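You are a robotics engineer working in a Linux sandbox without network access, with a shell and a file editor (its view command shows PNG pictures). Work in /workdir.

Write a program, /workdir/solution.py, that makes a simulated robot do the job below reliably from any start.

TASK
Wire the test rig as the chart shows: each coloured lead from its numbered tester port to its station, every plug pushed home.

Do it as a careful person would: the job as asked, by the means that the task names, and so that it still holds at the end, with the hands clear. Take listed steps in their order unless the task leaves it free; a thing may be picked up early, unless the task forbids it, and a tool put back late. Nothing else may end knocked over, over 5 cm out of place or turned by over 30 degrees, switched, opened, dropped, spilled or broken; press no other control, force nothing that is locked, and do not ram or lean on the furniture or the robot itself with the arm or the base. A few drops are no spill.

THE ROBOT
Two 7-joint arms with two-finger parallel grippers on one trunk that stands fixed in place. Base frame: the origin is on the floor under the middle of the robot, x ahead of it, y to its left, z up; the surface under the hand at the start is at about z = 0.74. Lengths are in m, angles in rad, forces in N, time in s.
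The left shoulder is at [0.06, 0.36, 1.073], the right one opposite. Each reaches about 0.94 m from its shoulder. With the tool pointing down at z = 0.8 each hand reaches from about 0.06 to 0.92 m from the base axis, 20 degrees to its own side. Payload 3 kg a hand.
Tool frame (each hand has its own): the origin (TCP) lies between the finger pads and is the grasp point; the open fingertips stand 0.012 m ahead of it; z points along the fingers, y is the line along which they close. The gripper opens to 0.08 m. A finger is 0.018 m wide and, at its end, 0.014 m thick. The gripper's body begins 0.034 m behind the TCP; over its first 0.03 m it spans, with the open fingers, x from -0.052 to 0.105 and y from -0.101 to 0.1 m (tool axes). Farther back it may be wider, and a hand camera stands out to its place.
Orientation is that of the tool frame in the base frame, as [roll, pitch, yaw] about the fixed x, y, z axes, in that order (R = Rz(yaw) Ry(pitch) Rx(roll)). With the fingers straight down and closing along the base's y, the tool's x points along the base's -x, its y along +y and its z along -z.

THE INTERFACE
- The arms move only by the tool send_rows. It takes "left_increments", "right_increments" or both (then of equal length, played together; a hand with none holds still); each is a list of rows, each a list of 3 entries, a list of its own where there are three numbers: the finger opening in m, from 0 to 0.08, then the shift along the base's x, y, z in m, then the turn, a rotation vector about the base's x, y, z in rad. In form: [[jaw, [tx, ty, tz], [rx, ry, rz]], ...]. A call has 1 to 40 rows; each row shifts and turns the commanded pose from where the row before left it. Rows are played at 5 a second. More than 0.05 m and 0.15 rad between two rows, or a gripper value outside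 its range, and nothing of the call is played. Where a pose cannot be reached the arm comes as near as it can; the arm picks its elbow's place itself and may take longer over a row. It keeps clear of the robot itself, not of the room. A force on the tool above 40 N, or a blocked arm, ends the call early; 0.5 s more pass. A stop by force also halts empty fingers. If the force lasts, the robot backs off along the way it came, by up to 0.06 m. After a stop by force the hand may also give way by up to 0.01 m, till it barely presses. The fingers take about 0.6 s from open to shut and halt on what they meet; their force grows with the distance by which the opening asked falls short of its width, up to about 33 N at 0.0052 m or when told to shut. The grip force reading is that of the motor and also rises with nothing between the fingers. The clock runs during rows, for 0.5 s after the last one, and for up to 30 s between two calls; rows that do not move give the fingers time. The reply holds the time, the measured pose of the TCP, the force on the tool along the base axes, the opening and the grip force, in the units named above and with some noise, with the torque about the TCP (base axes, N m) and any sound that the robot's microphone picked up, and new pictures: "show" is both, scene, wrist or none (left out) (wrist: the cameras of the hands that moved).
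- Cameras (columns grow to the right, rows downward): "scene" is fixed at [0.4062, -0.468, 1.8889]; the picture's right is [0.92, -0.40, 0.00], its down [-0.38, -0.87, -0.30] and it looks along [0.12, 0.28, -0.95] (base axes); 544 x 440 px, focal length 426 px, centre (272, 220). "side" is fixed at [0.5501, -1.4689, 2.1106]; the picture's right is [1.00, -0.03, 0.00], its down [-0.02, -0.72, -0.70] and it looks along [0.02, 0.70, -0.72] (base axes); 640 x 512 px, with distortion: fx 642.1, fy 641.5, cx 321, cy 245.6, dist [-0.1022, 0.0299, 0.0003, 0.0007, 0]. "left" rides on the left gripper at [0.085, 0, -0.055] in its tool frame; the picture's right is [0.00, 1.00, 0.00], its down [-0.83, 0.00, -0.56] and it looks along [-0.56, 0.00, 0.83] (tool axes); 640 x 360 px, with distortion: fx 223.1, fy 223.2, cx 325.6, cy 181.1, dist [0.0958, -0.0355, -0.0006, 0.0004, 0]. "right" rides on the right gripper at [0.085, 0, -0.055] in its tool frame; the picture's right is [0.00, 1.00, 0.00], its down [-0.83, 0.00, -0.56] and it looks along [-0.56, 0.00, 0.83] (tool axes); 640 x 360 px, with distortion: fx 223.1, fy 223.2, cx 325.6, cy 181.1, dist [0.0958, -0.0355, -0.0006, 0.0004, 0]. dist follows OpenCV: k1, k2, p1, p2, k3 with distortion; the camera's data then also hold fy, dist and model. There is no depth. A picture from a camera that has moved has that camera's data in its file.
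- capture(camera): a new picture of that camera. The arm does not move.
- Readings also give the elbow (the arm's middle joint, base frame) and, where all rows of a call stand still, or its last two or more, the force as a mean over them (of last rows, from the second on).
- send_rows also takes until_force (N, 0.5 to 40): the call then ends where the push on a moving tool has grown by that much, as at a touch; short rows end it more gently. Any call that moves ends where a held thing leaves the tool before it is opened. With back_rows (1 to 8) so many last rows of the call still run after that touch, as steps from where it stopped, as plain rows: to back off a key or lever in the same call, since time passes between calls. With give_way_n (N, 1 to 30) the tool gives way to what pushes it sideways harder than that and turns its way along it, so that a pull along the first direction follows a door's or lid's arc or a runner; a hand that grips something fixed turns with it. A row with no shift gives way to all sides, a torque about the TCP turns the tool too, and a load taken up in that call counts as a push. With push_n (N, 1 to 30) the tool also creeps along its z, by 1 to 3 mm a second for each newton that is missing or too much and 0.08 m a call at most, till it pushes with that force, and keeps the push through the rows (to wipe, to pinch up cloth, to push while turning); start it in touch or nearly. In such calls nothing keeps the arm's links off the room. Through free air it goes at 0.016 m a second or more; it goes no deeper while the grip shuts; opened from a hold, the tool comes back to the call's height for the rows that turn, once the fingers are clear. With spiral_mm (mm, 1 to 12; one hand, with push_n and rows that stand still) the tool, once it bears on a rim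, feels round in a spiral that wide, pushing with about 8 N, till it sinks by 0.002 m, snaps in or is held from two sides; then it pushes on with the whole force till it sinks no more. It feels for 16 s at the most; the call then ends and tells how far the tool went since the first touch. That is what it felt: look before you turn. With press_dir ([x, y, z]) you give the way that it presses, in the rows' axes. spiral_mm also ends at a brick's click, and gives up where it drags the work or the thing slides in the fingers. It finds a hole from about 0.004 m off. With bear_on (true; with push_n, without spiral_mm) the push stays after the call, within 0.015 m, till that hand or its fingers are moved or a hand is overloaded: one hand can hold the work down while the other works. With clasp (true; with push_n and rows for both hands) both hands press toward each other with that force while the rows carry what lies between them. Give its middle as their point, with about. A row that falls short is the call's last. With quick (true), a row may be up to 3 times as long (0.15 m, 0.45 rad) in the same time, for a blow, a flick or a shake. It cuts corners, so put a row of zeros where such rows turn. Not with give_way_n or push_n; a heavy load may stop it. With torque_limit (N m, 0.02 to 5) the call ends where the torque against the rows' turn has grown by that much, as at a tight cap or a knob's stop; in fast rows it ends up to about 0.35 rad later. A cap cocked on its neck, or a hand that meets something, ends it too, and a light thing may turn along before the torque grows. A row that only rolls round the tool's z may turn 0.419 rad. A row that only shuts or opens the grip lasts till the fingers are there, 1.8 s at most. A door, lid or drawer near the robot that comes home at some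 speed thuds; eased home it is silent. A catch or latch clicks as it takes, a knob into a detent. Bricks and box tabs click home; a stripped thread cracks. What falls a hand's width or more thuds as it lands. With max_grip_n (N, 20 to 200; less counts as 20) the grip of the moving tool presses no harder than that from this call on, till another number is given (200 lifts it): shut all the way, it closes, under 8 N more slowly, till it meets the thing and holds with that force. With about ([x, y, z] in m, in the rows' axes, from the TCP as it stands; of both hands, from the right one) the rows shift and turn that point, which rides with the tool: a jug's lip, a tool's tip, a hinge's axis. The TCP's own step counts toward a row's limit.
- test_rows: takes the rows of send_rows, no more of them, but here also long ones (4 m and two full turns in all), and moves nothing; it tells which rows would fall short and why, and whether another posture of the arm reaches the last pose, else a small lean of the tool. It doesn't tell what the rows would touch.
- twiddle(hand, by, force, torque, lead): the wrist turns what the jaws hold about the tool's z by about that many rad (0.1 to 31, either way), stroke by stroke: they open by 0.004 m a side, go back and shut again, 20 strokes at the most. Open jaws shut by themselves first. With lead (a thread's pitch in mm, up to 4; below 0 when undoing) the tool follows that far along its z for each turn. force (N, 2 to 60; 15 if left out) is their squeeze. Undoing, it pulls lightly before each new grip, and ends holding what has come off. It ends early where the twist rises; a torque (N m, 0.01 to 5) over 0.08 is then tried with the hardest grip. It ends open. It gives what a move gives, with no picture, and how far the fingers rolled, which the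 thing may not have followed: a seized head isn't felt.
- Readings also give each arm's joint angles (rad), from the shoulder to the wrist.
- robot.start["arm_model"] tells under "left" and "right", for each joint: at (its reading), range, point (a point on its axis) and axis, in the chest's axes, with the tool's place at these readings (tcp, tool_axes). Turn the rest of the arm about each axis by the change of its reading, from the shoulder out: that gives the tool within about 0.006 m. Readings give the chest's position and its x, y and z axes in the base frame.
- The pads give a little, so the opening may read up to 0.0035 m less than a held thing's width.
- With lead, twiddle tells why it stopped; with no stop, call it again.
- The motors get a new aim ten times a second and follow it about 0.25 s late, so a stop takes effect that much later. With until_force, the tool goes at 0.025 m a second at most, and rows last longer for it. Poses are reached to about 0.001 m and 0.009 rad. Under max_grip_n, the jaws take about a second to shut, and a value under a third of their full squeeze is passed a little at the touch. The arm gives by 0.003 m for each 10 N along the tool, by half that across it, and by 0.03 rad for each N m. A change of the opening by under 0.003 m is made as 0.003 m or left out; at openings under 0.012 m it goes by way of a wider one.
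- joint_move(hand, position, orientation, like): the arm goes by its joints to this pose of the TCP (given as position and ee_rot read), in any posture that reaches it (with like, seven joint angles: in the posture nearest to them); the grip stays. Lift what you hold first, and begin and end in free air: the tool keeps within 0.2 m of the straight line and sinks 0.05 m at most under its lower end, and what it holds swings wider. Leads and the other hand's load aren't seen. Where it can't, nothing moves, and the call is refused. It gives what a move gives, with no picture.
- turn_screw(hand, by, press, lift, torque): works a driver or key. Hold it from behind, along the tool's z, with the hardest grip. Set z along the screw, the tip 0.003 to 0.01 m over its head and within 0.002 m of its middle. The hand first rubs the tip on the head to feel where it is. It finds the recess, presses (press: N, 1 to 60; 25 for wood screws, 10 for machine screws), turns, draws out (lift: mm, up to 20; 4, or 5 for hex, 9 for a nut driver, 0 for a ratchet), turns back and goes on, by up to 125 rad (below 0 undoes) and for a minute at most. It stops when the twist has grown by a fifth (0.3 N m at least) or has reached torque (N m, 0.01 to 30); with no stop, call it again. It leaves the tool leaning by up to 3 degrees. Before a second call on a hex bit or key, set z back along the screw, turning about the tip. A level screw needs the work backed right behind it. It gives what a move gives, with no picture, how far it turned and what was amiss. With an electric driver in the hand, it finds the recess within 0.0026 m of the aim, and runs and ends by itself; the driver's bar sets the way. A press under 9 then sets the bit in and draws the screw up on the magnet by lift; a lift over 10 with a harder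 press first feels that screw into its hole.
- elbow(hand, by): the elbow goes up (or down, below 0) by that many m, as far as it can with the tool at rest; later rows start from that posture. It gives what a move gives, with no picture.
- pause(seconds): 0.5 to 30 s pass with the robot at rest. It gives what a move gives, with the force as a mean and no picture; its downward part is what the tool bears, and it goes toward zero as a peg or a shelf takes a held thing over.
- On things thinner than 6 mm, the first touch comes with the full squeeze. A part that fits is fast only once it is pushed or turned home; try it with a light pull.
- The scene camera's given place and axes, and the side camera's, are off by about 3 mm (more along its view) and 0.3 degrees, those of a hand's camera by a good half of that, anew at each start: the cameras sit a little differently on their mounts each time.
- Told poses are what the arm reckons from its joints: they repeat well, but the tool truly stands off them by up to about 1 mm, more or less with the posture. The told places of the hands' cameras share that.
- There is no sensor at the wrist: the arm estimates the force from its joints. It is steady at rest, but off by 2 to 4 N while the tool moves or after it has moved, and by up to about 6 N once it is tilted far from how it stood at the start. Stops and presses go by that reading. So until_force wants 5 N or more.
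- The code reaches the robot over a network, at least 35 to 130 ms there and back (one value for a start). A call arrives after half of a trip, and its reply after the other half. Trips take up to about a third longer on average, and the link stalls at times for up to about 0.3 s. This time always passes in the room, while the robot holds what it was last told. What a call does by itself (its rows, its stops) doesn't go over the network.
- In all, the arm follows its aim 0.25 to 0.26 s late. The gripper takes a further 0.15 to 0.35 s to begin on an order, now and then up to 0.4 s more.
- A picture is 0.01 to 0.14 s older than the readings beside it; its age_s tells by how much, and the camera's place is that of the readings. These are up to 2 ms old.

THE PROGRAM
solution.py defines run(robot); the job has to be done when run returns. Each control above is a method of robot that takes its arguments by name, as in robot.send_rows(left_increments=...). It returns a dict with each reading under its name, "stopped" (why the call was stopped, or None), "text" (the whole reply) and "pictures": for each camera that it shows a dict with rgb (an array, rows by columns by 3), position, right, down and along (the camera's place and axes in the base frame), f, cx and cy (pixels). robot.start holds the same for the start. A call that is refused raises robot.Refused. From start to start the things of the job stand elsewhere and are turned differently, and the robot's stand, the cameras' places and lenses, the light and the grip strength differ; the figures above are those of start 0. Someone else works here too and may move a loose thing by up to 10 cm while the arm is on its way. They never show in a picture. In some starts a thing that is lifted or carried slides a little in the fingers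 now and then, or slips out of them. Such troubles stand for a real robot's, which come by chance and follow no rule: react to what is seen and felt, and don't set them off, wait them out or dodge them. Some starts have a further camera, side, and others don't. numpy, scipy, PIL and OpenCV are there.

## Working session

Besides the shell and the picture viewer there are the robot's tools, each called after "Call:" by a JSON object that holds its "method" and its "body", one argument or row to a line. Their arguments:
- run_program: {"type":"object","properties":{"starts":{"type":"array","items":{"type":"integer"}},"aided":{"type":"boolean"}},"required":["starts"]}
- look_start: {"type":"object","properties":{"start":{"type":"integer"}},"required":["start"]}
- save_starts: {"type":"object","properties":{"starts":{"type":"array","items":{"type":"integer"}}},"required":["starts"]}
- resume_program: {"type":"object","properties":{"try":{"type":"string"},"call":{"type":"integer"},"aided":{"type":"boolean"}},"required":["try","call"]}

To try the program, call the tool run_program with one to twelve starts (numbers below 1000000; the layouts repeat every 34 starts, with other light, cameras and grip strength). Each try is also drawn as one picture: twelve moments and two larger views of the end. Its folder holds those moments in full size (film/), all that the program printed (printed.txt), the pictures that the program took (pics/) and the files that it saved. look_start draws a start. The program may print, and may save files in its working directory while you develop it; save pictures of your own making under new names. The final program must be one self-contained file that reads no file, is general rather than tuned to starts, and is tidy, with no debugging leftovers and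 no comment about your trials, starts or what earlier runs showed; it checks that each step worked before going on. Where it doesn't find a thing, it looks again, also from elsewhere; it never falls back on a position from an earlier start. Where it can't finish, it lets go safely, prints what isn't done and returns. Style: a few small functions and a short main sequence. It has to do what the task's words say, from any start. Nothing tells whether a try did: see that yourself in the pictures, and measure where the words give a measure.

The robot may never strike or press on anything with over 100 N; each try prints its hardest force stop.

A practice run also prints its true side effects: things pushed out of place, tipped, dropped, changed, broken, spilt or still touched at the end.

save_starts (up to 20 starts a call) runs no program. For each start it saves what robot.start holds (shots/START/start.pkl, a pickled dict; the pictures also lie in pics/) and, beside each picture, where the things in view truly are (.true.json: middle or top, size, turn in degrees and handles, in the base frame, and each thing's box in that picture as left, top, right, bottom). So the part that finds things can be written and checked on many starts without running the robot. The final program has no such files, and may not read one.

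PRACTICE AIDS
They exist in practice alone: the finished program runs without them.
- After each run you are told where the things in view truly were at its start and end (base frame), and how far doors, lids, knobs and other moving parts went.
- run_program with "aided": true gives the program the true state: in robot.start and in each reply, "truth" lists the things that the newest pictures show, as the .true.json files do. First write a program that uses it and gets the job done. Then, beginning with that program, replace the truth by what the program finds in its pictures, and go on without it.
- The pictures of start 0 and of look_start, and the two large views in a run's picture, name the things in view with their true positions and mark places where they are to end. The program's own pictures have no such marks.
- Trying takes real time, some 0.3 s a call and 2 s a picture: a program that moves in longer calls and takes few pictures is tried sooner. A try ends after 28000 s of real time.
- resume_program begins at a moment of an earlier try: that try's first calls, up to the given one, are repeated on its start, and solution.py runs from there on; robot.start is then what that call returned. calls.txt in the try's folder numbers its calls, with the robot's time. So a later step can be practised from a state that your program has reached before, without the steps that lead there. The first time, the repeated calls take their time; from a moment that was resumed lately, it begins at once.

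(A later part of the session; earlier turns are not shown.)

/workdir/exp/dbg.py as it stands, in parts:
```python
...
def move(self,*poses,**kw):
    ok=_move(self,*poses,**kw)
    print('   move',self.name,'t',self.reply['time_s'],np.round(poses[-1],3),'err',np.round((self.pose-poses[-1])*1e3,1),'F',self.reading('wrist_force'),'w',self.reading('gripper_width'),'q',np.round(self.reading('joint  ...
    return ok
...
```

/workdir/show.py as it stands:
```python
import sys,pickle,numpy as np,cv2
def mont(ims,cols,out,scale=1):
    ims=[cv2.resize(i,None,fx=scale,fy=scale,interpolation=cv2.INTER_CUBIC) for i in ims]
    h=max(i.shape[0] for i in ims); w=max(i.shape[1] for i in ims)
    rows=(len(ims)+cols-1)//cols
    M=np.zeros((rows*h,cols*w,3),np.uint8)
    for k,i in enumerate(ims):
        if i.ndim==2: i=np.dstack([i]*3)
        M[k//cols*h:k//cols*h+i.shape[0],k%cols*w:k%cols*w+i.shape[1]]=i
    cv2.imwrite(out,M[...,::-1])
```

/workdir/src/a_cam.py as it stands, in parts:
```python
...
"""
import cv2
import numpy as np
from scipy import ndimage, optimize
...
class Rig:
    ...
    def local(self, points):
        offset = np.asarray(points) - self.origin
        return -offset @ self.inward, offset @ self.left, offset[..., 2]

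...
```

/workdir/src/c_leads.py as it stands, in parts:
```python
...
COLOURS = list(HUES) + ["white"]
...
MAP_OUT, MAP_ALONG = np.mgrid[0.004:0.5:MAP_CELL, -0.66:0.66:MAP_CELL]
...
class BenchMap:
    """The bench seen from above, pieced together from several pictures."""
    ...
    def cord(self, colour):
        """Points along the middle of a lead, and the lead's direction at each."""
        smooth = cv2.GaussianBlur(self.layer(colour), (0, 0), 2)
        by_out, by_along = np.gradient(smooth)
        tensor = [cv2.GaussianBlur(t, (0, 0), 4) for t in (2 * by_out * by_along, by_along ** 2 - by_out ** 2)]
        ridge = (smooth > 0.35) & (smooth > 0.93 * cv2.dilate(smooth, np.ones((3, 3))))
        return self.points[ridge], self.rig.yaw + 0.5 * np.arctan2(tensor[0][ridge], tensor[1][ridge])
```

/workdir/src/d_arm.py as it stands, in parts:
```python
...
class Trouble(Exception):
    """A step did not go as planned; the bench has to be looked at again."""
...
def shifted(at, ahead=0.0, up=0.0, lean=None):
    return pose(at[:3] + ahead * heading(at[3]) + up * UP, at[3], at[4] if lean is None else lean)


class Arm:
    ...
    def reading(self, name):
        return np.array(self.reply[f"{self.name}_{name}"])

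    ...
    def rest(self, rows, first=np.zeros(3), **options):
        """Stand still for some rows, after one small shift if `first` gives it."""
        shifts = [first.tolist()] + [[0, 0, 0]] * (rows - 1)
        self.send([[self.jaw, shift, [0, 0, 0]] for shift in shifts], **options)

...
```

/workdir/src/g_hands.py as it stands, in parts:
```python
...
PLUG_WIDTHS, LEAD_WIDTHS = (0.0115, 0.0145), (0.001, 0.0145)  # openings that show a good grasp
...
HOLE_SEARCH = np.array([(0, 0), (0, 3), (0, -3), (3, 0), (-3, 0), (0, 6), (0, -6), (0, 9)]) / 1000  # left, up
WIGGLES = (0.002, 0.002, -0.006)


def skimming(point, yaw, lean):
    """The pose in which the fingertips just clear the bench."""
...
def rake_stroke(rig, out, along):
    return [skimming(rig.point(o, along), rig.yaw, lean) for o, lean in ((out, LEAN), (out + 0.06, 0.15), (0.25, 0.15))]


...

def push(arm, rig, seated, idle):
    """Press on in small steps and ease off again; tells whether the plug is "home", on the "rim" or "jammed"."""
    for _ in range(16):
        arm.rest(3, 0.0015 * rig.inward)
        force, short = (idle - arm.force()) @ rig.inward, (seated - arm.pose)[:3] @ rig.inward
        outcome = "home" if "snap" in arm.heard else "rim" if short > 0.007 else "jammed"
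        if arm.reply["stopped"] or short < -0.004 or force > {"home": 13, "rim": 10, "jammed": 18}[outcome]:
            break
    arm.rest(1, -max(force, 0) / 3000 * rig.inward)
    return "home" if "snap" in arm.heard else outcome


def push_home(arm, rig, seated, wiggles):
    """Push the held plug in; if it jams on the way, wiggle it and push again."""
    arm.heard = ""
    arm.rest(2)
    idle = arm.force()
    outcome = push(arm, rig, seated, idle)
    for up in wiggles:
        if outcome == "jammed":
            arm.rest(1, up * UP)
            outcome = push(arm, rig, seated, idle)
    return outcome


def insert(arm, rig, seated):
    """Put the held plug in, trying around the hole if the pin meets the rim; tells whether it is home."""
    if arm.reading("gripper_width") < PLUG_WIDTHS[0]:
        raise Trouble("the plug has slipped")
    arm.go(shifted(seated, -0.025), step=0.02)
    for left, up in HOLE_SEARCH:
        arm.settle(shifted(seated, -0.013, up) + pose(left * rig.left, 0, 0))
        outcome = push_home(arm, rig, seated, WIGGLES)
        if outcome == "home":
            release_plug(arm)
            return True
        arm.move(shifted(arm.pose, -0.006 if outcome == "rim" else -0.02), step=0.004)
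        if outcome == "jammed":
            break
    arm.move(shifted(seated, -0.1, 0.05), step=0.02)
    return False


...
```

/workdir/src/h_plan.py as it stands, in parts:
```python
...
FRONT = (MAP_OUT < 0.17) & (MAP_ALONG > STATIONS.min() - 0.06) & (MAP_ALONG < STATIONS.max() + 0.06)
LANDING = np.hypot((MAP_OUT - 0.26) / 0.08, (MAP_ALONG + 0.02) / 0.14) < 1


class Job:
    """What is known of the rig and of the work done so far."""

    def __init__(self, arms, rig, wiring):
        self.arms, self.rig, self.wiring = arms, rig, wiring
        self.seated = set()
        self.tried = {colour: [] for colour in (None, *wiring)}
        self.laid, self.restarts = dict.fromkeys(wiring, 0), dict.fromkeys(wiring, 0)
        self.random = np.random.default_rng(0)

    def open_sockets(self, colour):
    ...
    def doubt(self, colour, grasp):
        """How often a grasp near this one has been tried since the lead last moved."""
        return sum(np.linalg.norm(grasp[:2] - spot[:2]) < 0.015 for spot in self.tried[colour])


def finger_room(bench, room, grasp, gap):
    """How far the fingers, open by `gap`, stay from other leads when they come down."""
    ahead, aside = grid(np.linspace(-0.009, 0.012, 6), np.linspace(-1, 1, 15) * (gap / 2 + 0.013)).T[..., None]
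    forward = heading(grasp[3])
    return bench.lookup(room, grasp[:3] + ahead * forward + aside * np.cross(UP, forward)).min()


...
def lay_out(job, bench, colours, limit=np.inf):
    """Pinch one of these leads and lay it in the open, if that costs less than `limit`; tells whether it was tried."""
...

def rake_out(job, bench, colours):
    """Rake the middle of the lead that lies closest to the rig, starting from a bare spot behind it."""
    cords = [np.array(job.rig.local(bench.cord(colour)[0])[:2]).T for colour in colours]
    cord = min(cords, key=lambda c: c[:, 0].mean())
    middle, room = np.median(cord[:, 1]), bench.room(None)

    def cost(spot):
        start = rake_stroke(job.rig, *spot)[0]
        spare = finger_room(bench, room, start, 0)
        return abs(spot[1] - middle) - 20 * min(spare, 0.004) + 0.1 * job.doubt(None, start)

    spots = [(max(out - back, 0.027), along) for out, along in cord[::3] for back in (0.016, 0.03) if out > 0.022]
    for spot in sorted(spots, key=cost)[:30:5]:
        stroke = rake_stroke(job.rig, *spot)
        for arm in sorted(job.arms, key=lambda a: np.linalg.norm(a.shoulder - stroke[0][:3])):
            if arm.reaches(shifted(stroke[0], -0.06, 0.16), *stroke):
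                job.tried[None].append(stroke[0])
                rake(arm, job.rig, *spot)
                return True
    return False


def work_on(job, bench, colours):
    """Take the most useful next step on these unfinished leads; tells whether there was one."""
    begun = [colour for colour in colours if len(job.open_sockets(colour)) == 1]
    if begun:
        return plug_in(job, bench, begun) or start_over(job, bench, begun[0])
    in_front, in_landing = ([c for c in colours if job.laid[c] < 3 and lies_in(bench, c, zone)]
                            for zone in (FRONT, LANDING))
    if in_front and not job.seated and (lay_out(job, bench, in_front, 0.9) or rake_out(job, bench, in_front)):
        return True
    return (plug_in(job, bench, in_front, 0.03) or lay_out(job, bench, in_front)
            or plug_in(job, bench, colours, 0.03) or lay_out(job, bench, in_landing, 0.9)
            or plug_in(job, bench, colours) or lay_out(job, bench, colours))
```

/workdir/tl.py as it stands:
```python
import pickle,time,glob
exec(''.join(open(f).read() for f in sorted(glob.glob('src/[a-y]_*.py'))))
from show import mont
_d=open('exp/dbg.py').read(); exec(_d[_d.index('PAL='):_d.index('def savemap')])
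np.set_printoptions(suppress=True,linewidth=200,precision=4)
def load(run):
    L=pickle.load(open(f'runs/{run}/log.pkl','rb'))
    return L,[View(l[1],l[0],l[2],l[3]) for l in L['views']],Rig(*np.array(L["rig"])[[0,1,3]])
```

View /workdir/v/a.png

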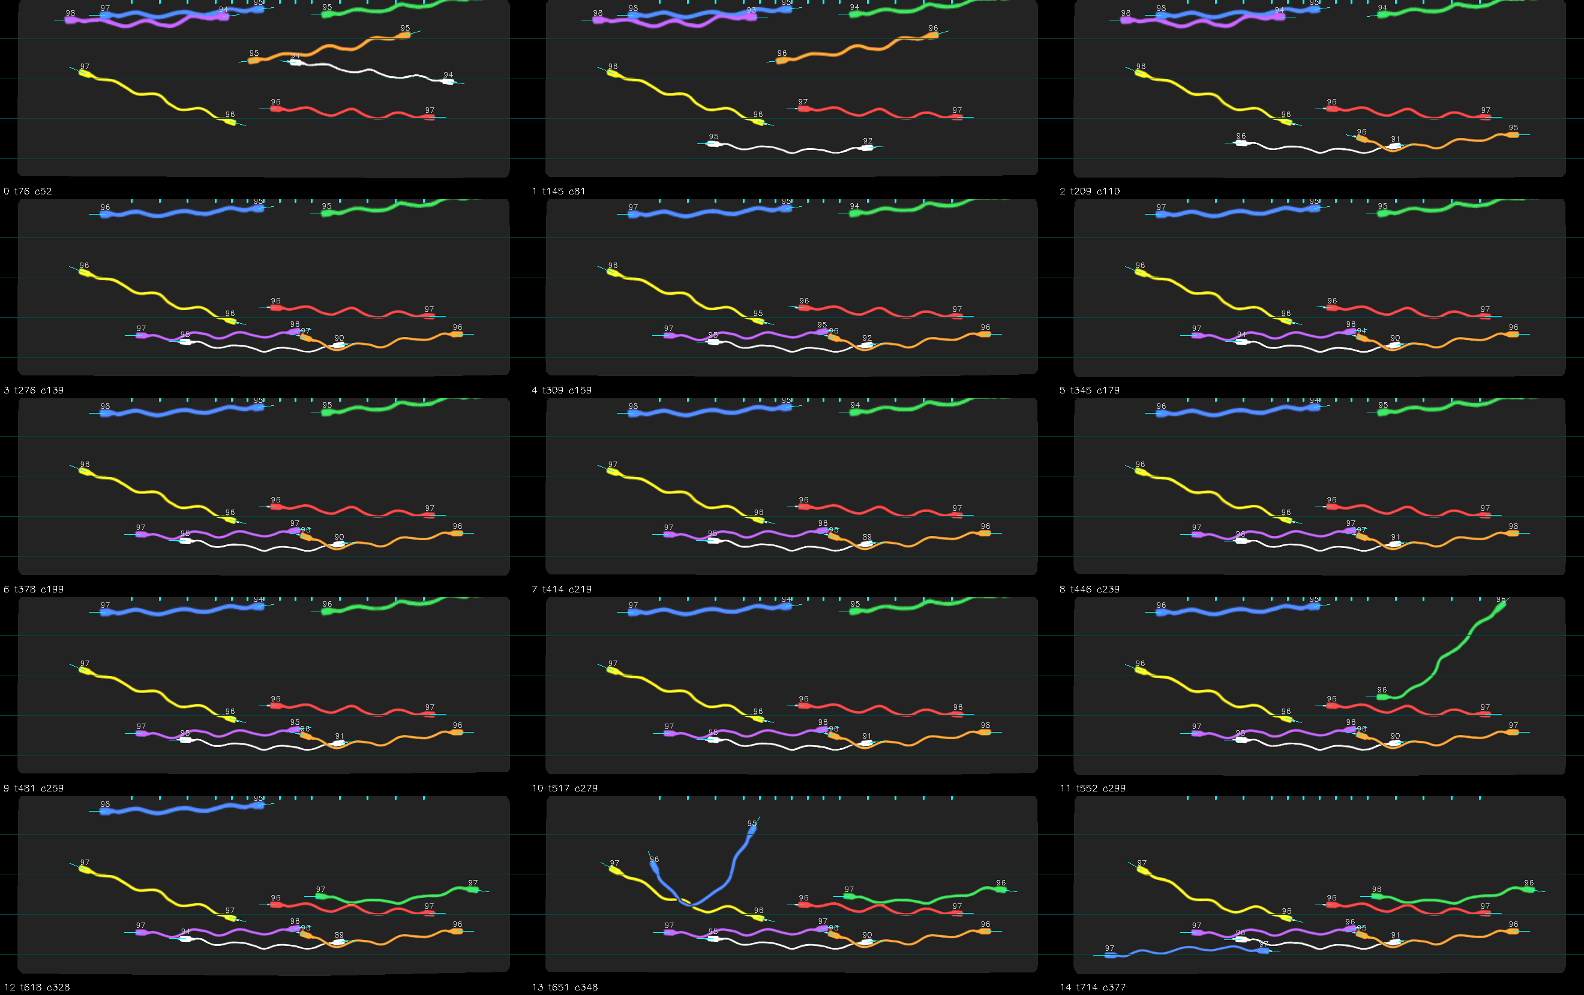

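```bash
cd /workdir; cat > t16.py <<'E'
import glob,re,numpy as np
rows=[]
for f in sorted(glob.glob('runs/019_*/out.txt')+glob.glob('runs/02[01]_*/out.txt')):
    T=open(f).read().split('RESULT')[0].split('\n'); prev=''
    for i,l in enumerate(T):
        if l.startswith(' PUSH') and not prev.startswith(' PUSH'):
            tr=[(float(a),float(b)) for a,b in re.findall(r'(-?\d+\.\d):(-?\d+)',l.split('|')[0])]
            j=i
            while T[j+1].startswith(' PUSH'): j+=1
            k0=next((k for k,(p,F) in enumerate(tr) if F>=3),None); k1=next((k for k,(p,F) in enumerate(tr) if F>10 or k==len(tr)-1))
            if k0 is not None: rows.append((round(tr[k1][0]-tr[k0][0],1),l.split()[1],T[j].split()[1],f[5:16],l[6:95]))
        prev=l
rows.sort()
print(len(rows))
for r in rows:
    if r[0]<1.6 or r[1]=='rim': print(*r)
print(np.percentile([r[0] for r in rows if r[2]=='home'],[0,1,5,50,100]))
E
python t16.py | cut -c1-130
cat > t17.py <<'E'
exec(open('tl.py').read())
R=[]
for run in sorted(glob.glob('runs/02[01]_*')+glob.glob('runs/019_*')):
    run=run[5:]; L,V,rig=load(run); n=L['mapviews'][0]
    M=BenchMap(V[n-4:n],rig)
    for c in COLOURS:
        o,a,_=rig.local(M.cord(c)[0])
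        if len(o): R.append((round(np.percentile(o,97),3),round(float(np.median(o)),3),run,c,np.round([a.min(),a.max()],2),len(M.plugs[c])))
for r in sorted(R,key=lambda r:r[0])[:14]: print(*r)
E
python t17.py
```

```text
451
0.0 rim rim 019_start12 rim -12.0:0 -10.2:1 -8.8:2 -8.6:7 -8.6:11 | yz [-0.5 -0.1] [-0.2 -0.5] Fyz [-0.9 -2.6] w 
0.0 rim rim 021_start38 rim -11.3:0 -9.4:0 -8.3:1 -8.2:8 -8.2:12 | yz [0.2 2.8] [-0.   3.1] Fyz [-1.1 -2. ] w 0.0
0.0 rim rim 021_start38 rim -11.3:0 -9.7:0 -8.1:2 -8.0:6 -8.0:13 | yz [-0.2 -0.2] [-0.4 -0.1] Fyz [-0.5 -0.5] w 0
0.0 rim rim 021_start42 rim -11.8:0 -10.9:3 -10.9:8 -10.9:11 | yz [ 2.6 -0.5] [ 2.3 -0.6] Fyz [ 0.8 -1.6] w 0.012
0.1 rim rim 019_start12 rim -11.3:-0 -9.6:-1 -8.6:0 -8.6:6 -8.6:9 -8.5:12 | yz [ 0.9 -0.1] [ 0.3 -0.2] Fyz [-1.2 
0.1 rim rim 019_start12 rim -12.1:-0 -11.1:0 -9.6:-0 -8.7:2 -8.5:7 -8.4:12 | yz [-0.6  3. ] [-0.5  2.9] Fyz [ 1.1
0.1 rim rim 020_start21 rim -11.5:0 -10.0:0 -9.9:8 -9.8:11 | yz [-0.5  2.5] [-0.   2.2] Fyz [-0.8 -0.8] w 0.0128
0.1 rim rim 020_start21 rim -12.2:-0 -10.1:0 -10.1:3 -10.0:11 | yz [ 0.4 -0.3] [ 0.5 -0.3] Fyz [-1.   0.2] w 0.01
0.1 rim rim 021_start37 rim -10.8:-1 -9.2:-1 -8.3:3 -8.2:8 -8.2:12 | yz [-0.2  0.2] [0.1 0.2] Fyz [ 0.9 -0.7] w 0
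0.1 rim rim 021_start41 rim -11.0:-1 -9.9:-1 -9.4:3 -9.4:7 -9.3:12 | yz [ 0.6 -0.1] [ 0.5 -0.9] Fyz [ 0.3 -2.3] w
0.1 rim rim 021_start41 rim -12.2:0 -9.8:0 -9.3:1 -8.9:7 -8.8:10 | yz [0.3 3.2] [0.2 3.1] Fyz [-0.8 -2.3] w 0.012
0.1 rim rim 021_start42 rim -11.6:1 -10.0:1 -8.7:1 -7.6:2 -7.4:8 -7.3:10 | yz [-0.3  3. ] [-0.5  3.2] Fyz [ 0.4 -
0.1 rim rim 021_start42 rim -11.9:1 -11.1:3 -11.1:8 -11.0:11 | yz [-3.8 -0.5] [-3.  -0.8] Fyz [ 0.1 -1.1] w 0.012
0.1 rim rim 021_start42 rim -12.2:0 -11.2:2 -11.0:7 -10.9:11 | yz [ 0.3 -3.4] [ 0.6 -3.9] Fyz [-0.2 -0.7] w 0.012
0.2 rim rim 019_start7/ rim -11.9:-1 -10.6:0 -8.6:0 -7.7:2 -7.6:7 -7.6:9 -7.4:13 | yz [-0.6 -0. ] [ 0.1 -1.2] Fyz
0.2 rim rim 021_start42 rim -12.1:0 -10.8:1 -10.5:7 -10.3:10 | yz [ 0.5 -6.2] [ 0. -6.] Fyz [-0.6 -1.7] w 0.0126
0.3 rim rim 020_start17 rim -11.7:0 -10.1:-0 -9.6:2 -9.6:6 -9.3:12 | yz [0.9 0.3] [ 0.1 -0.6] Fyz [-0.4 -1. ] w 0
0.3 rim rim 021_start37 rim -12.1:-0 -10.7:0 -9.2:0 -8.2:2 -8.1:6 -8.0:9 -7.8:14 | yz [-0.1  2.7] [-0.3  2.4] Fyz
0.4 rim rim 020_start17 rim -11.9:-1 -10.1:-1 -9.3:0 -9.2:6 -9.1:9 -8.8:12 | yz [-0.2  2.6] [-0.5  2. ] Fyz [-1.3
0.4 rim rim 021_start42 rim -11.9:0 -10.6:1 -9.4:2 -8.3:5 -8.0:7 -7.9:10 | yz [-0.5  5.9] [-0.1  6. ] Fyz [-1.1 -
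0.5 rim rim 019_start12 rim -12.1:1 -11.1:1 -8.8:-0 -8.3:1 -8.1:6 -8.1:9 -7.6:15 | yz [0.1 2.7] [-0.1  1.5] Fyz [
0.5 rim rim 020_start21 rim -11.2:-1 -9.7:-0 -8.2:-1 -8.2:4 -8.0:7 -7.8:10 -7.7:13 | yz [ 0.1 -0.7] [-0.1 -2.6] F
0.5 rim rim 021_start42 rim -11.8:0 -10.4:-0 -9.2:-0 -8.0:3 -8.0:8 -7.9:10 -7.5:14 | yz [-0.2  0.8] [-0.5 -0.7] F
0.6 jammed jammed 019_start7/ jammed -11.7:-0 -10.5:-0 -8.6:1 -7.2:2 -7.2:5 -6.9:10 -6.6:13 -6.2:15 -5.6:17 -5.1:17 -4.
0.7 jammed jammed 020_start21 jammed -11.8:1 -10.0:-0 -9.0:0 -7.7:3 -7.6:7 -7.5:9 -7.0:14 -6.7:17 -6.1:19 | yz [-0.1  2
1.1 rim rim 021_start42 rim -12.1:1 -10.4:2 -9.2:2 -8.5:4 -7.7:8 -7.4:11 | yz [0.1 9. ] [-0.5  8.3] Fyz [ 1.2 -2.
1.4 jammed home 021_start41 jammed -11.8:-0 -10.3:0 -8.6:0 -8.1:1 -7.2:3 -6.7:6 -6.0:10 -5.8:13 -5.4:16 -5.0:20 | yz 
2.0 rim rim 021_start42 rim -11.8:0 -10.6:2 -9.3:5 -8.8:6 -7.8:8 -7.3:10 | yz [ 0.6 -0.3] [ 0.1 -0.5] Fyz [-0.9  
2.7 rim rim 021_start42 rim -11.8:1 -10.4:2 -9.9:4 -8.6:7 -7.8:8 -7.2:10 | yz [-0.2  2.5] [-0.1  2.2] Fyz [-1.3 -
[1.4   2.121 2.5   3.3   8.4  ]
0.037 0.024 019_start13 green [-0.53 -0.13] 1
0.038 0.029 020_start20 blue [0.05 0.45] 2
0.042 0.027 019_start13 purple [0.11 0.4 ] 1
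0.042 0.028 021_start37 green [-0.51 -0.15] 1
0.043 0.033 021_start38 orange [-0.49 -0.08] 2
0.046 0.037 021_start37 blue [0.  0.4] 2
0.052 0.044 020_start20 green [-0.51 -0.11] 2
0.053 0.043 020_start22 green [-0.36  0.04] 2
0.054 0.045 020_start19 orange [-0.45 -0.05] 2
0.055 0.041 019_start7 blue [0.14 0.43] 1
0.055 0.043 020_start23 blue [0.06 0.46] 2
0.056 0.042 021_start41 blue [0.14 0.44] 1
0.057 0.046 021_start35 orange [-0.5 -0.1] 2
0.06 0.035 020_start21 purple [0.09 0.49] 2
```

```bash
cd /workdir; cp -r src src_v4; python - <<'E'
def sub(f,*pairs):
    s=open('src/'+f).read()
    for a,b in pairs:
        assert s.count(a)==1,(f,a,s.count(a))
        s=s.replace(a,b)
    open('src/'+f,'w').write(s)
s=open('src/g_hands.py').read()
a,b=s.index('def push(arm'),s.index('def push_home')
s=s[:a]+'''def holds_plug(arm):
    return arm.reading("gripper_width") > PLUG_WIDTHS[0]


def push_outcome(arm, shortfalls):
    """Where a push stands, given how far from home the hand was after each step."""
    if "snap" in arm.heard:
        return "home"
    if not holds_plug(arm):
        return "slipped"
    stalled = len(shortfalls) > 2 and shortfalls[-3] - shortfalls[-1] < 0.0009
    return "rim" if stalled and shortfalls[-1] > 0.0065 else "jammed"


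def push(arm, rig, seated, idle):
    """Press on in small steps up to the force that the outcome allows, and ease off again; gives the outcome."""
    shortfalls = []
    for _ in range(16):
        arm.rest(3, 0.0015 * rig.inward)
        force = max((idle - arm.force()) @ rig.inward, 0)
        shortfalls.append((seated - arm.pose)[:3] @ rig.inward)
        outcome = push_outcome(arm, shortfalls)
        if arm.reply["stopped"] or shortfalls[-1] < -0.004 or force >= PUSH_FORCES[outcome]:
            break
    arm.rest(1, -force / ARM_STIFFNESS * rig.inward)
    return "home" if "snap" in arm.heard else outcome


'''+s[b:]
open('src/g_hands.py','w').write(s)
sub('g_hands.py',
("WIGGLES = (0.002, 0.002, -0.006)\n",'WIGGLES = (0.002, 0.002, -0.006)\nPUSH_FORCES = {"home": 13, "rim": 10, "jammed": 18, "slipped": 0}\nARM_STIFFNESS = 3000\n'),
('''    if arm.reading("gripper_width") < PLUG_WIDTHS[0]:
        raise Trouble("the plug has slipped")
''','''    if not holds_plug(arm):
        raise Trouble("the plug has slipped on the way")
'''),
('''        if outcome == "jammed":
            break
    arm.move(shifted(seated, -0.1, 0.05), step=0.02)
''','''        if outcome != "rim":
            break
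    arm.move(shifted(seated, -0.1, 0.05), step=0.02)
    if not holds_plug(arm):
        raise Trouble("the plug has slipped at the socket")
'''))
s=open('src/h_plan.py').read()
a,b=s.index('def rake_out'),s.index('def work_on')
s=s[:a]+'''def rake_out(job, bench, colours):
    """Rake the lead that lies closest to the rig, near its middle, from a spot where a fingertip fits behind it."""
    cords = [np.array(job.rig.local(bench.cord(colour)[0])[:2]).T for colour in colours]
    cord = min(cords, key=lambda c: c[:, 0].mean())
    middle, room = np.median(cord[:, 1]), bench.room(None)
    spots = []
    for (out, along), back in product(cord[::3], (0.016, 0.03)):
        spot = (max(out - back, RAKE_LIMIT), along)
        start = rake_stroke(job.rig, *spot)[0]
        cramped = 30 * max(spot[0] + 0.012 - out, 0) - 20 * min(finger_room(bench, room, start, 0), 0.004)
        spots.append((abs(along - middle) + cramped + 0.1 * job.doubt(None, start), spot))
    for _, spot in sorted(spots)[:30:5]:
        stroke = rake_stroke(job.rig, *spot)
        for arm in sorted(job.arms, key=lambda a: np.linalg.norm(a.shoulder - stroke[0][:3])):
            if arm.reaches(shifted(stroke[0], -0.06, 0.16), *stroke):
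                job.tried[None].append(stroke[0])
                rake(arm, job.rig, *spot)
                return True
    return False


'''+s[b:]
open('src/h_plan.py','w').write(s)
sub('h_plan.py',
("LANDING = np.hypot((MAP_OUT - 0.26) / 0.08, (MAP_ALONG + 0.02) / 0.14) < 1\n","LANDING = np.hypot((MAP_OUT - 0.26) / 0.08, (MAP_ALONG + 0.02) / 0.14) < 1\nRAKE_LIMIT = 0.027  # the leaning hand comes no closer to the rig's face\n"),
("""    if in_front and not job.seated and (lay_out(job, bench, in_front, 0.9) or rake_out(job, bench, in_front)):
""","""    limit = 0.9 if len(job.tried[None]) < 6 else np.inf
    if in_front and not job.seated and (lay_out(job, bench, in_front, limit) or rake_out(job, bench, in_front)):
"""),
('''    """What is known of the rig and of the work done so far."""
''','''    """What is known of the rig and of the work done so far; `tried` lists grasps by colour, rakes under None."""
'''))
sub('a_cam.py',("import cv2\n","from itertools import product\n\nimport cv2\n"))
E
cat > t18.py <<'E'
exec(open('tl.py').read())
class A:
    def __init__(s,side): s.side=side; s.shoulder=np.array([0.06,0.36*side,1.073])
    def reaches(s,*p): return True
W={'red': (8, 0), 'white': (7, 1), 'blue': (9, 2), 'green': (11, 3), 'orange': (10, 4), 'yellow': (12, 5), 'purple': (13, 6)}
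def rake(arm,rig,o,a):
    oo,aa,_=rig.local(M.cord(c)[0]); print(run,c,'spot %.3f %.3f'%(o,a),'cord there %.3f'%oo[np.argmin(abs(aa-a))],'span',np.round([aa.min(),aa.max()],2),'cpu %.1f'%(time.time()-t))
for run,c,k in (('021_start37','green',3),('021_start37','blue',3),('019_start13','green',0),('019_start13','purple',0),('020_start20','blue',0),('021_start38','orange',0),('020_start22','green',0)):
    L,V,rig=load(run); n=L['mapviews'][k]; M=BenchMap(V[n-4:n],rig); t=time.time()
    rake_out(Job([A(1),A(-1)],rig,W),M,[c])
E
python t18.py; ./build.sh exp/dbg.py; awk 'length>120 {print FILENAME":"FNR": "length}' src/*.py
```

```text
021_start37 green spot 0.027 -0.187 cord there 0.040 span [-0.5  -0.15] cpu 0.1
021_start37 blue spot 0.027 0.265 cord there 0.046 span [0.  0.4] cpu 0.1
019_start13 green spot 0.027 -0.140 cord there 0.031 span [-0.53 -0.13] cpu 0.1
019_start13 purple spot 0.027 0.252 cord there 0.037 span [0.11 0.4 ] cpu 0.1
020_start20 blue spot 0.027 0.203 cord there 0.035 span [0.05 0.45] cpu 0.1
021_start38 orange spot 0.027 -0.321 cord there 0.040 span [-0.49 -0.08] cpu 0.1
020_start22 green spot 0.027 -0.204 cord there 0.046 span [-0.36  0.04] cpu 0.1
1274 solution.py
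```

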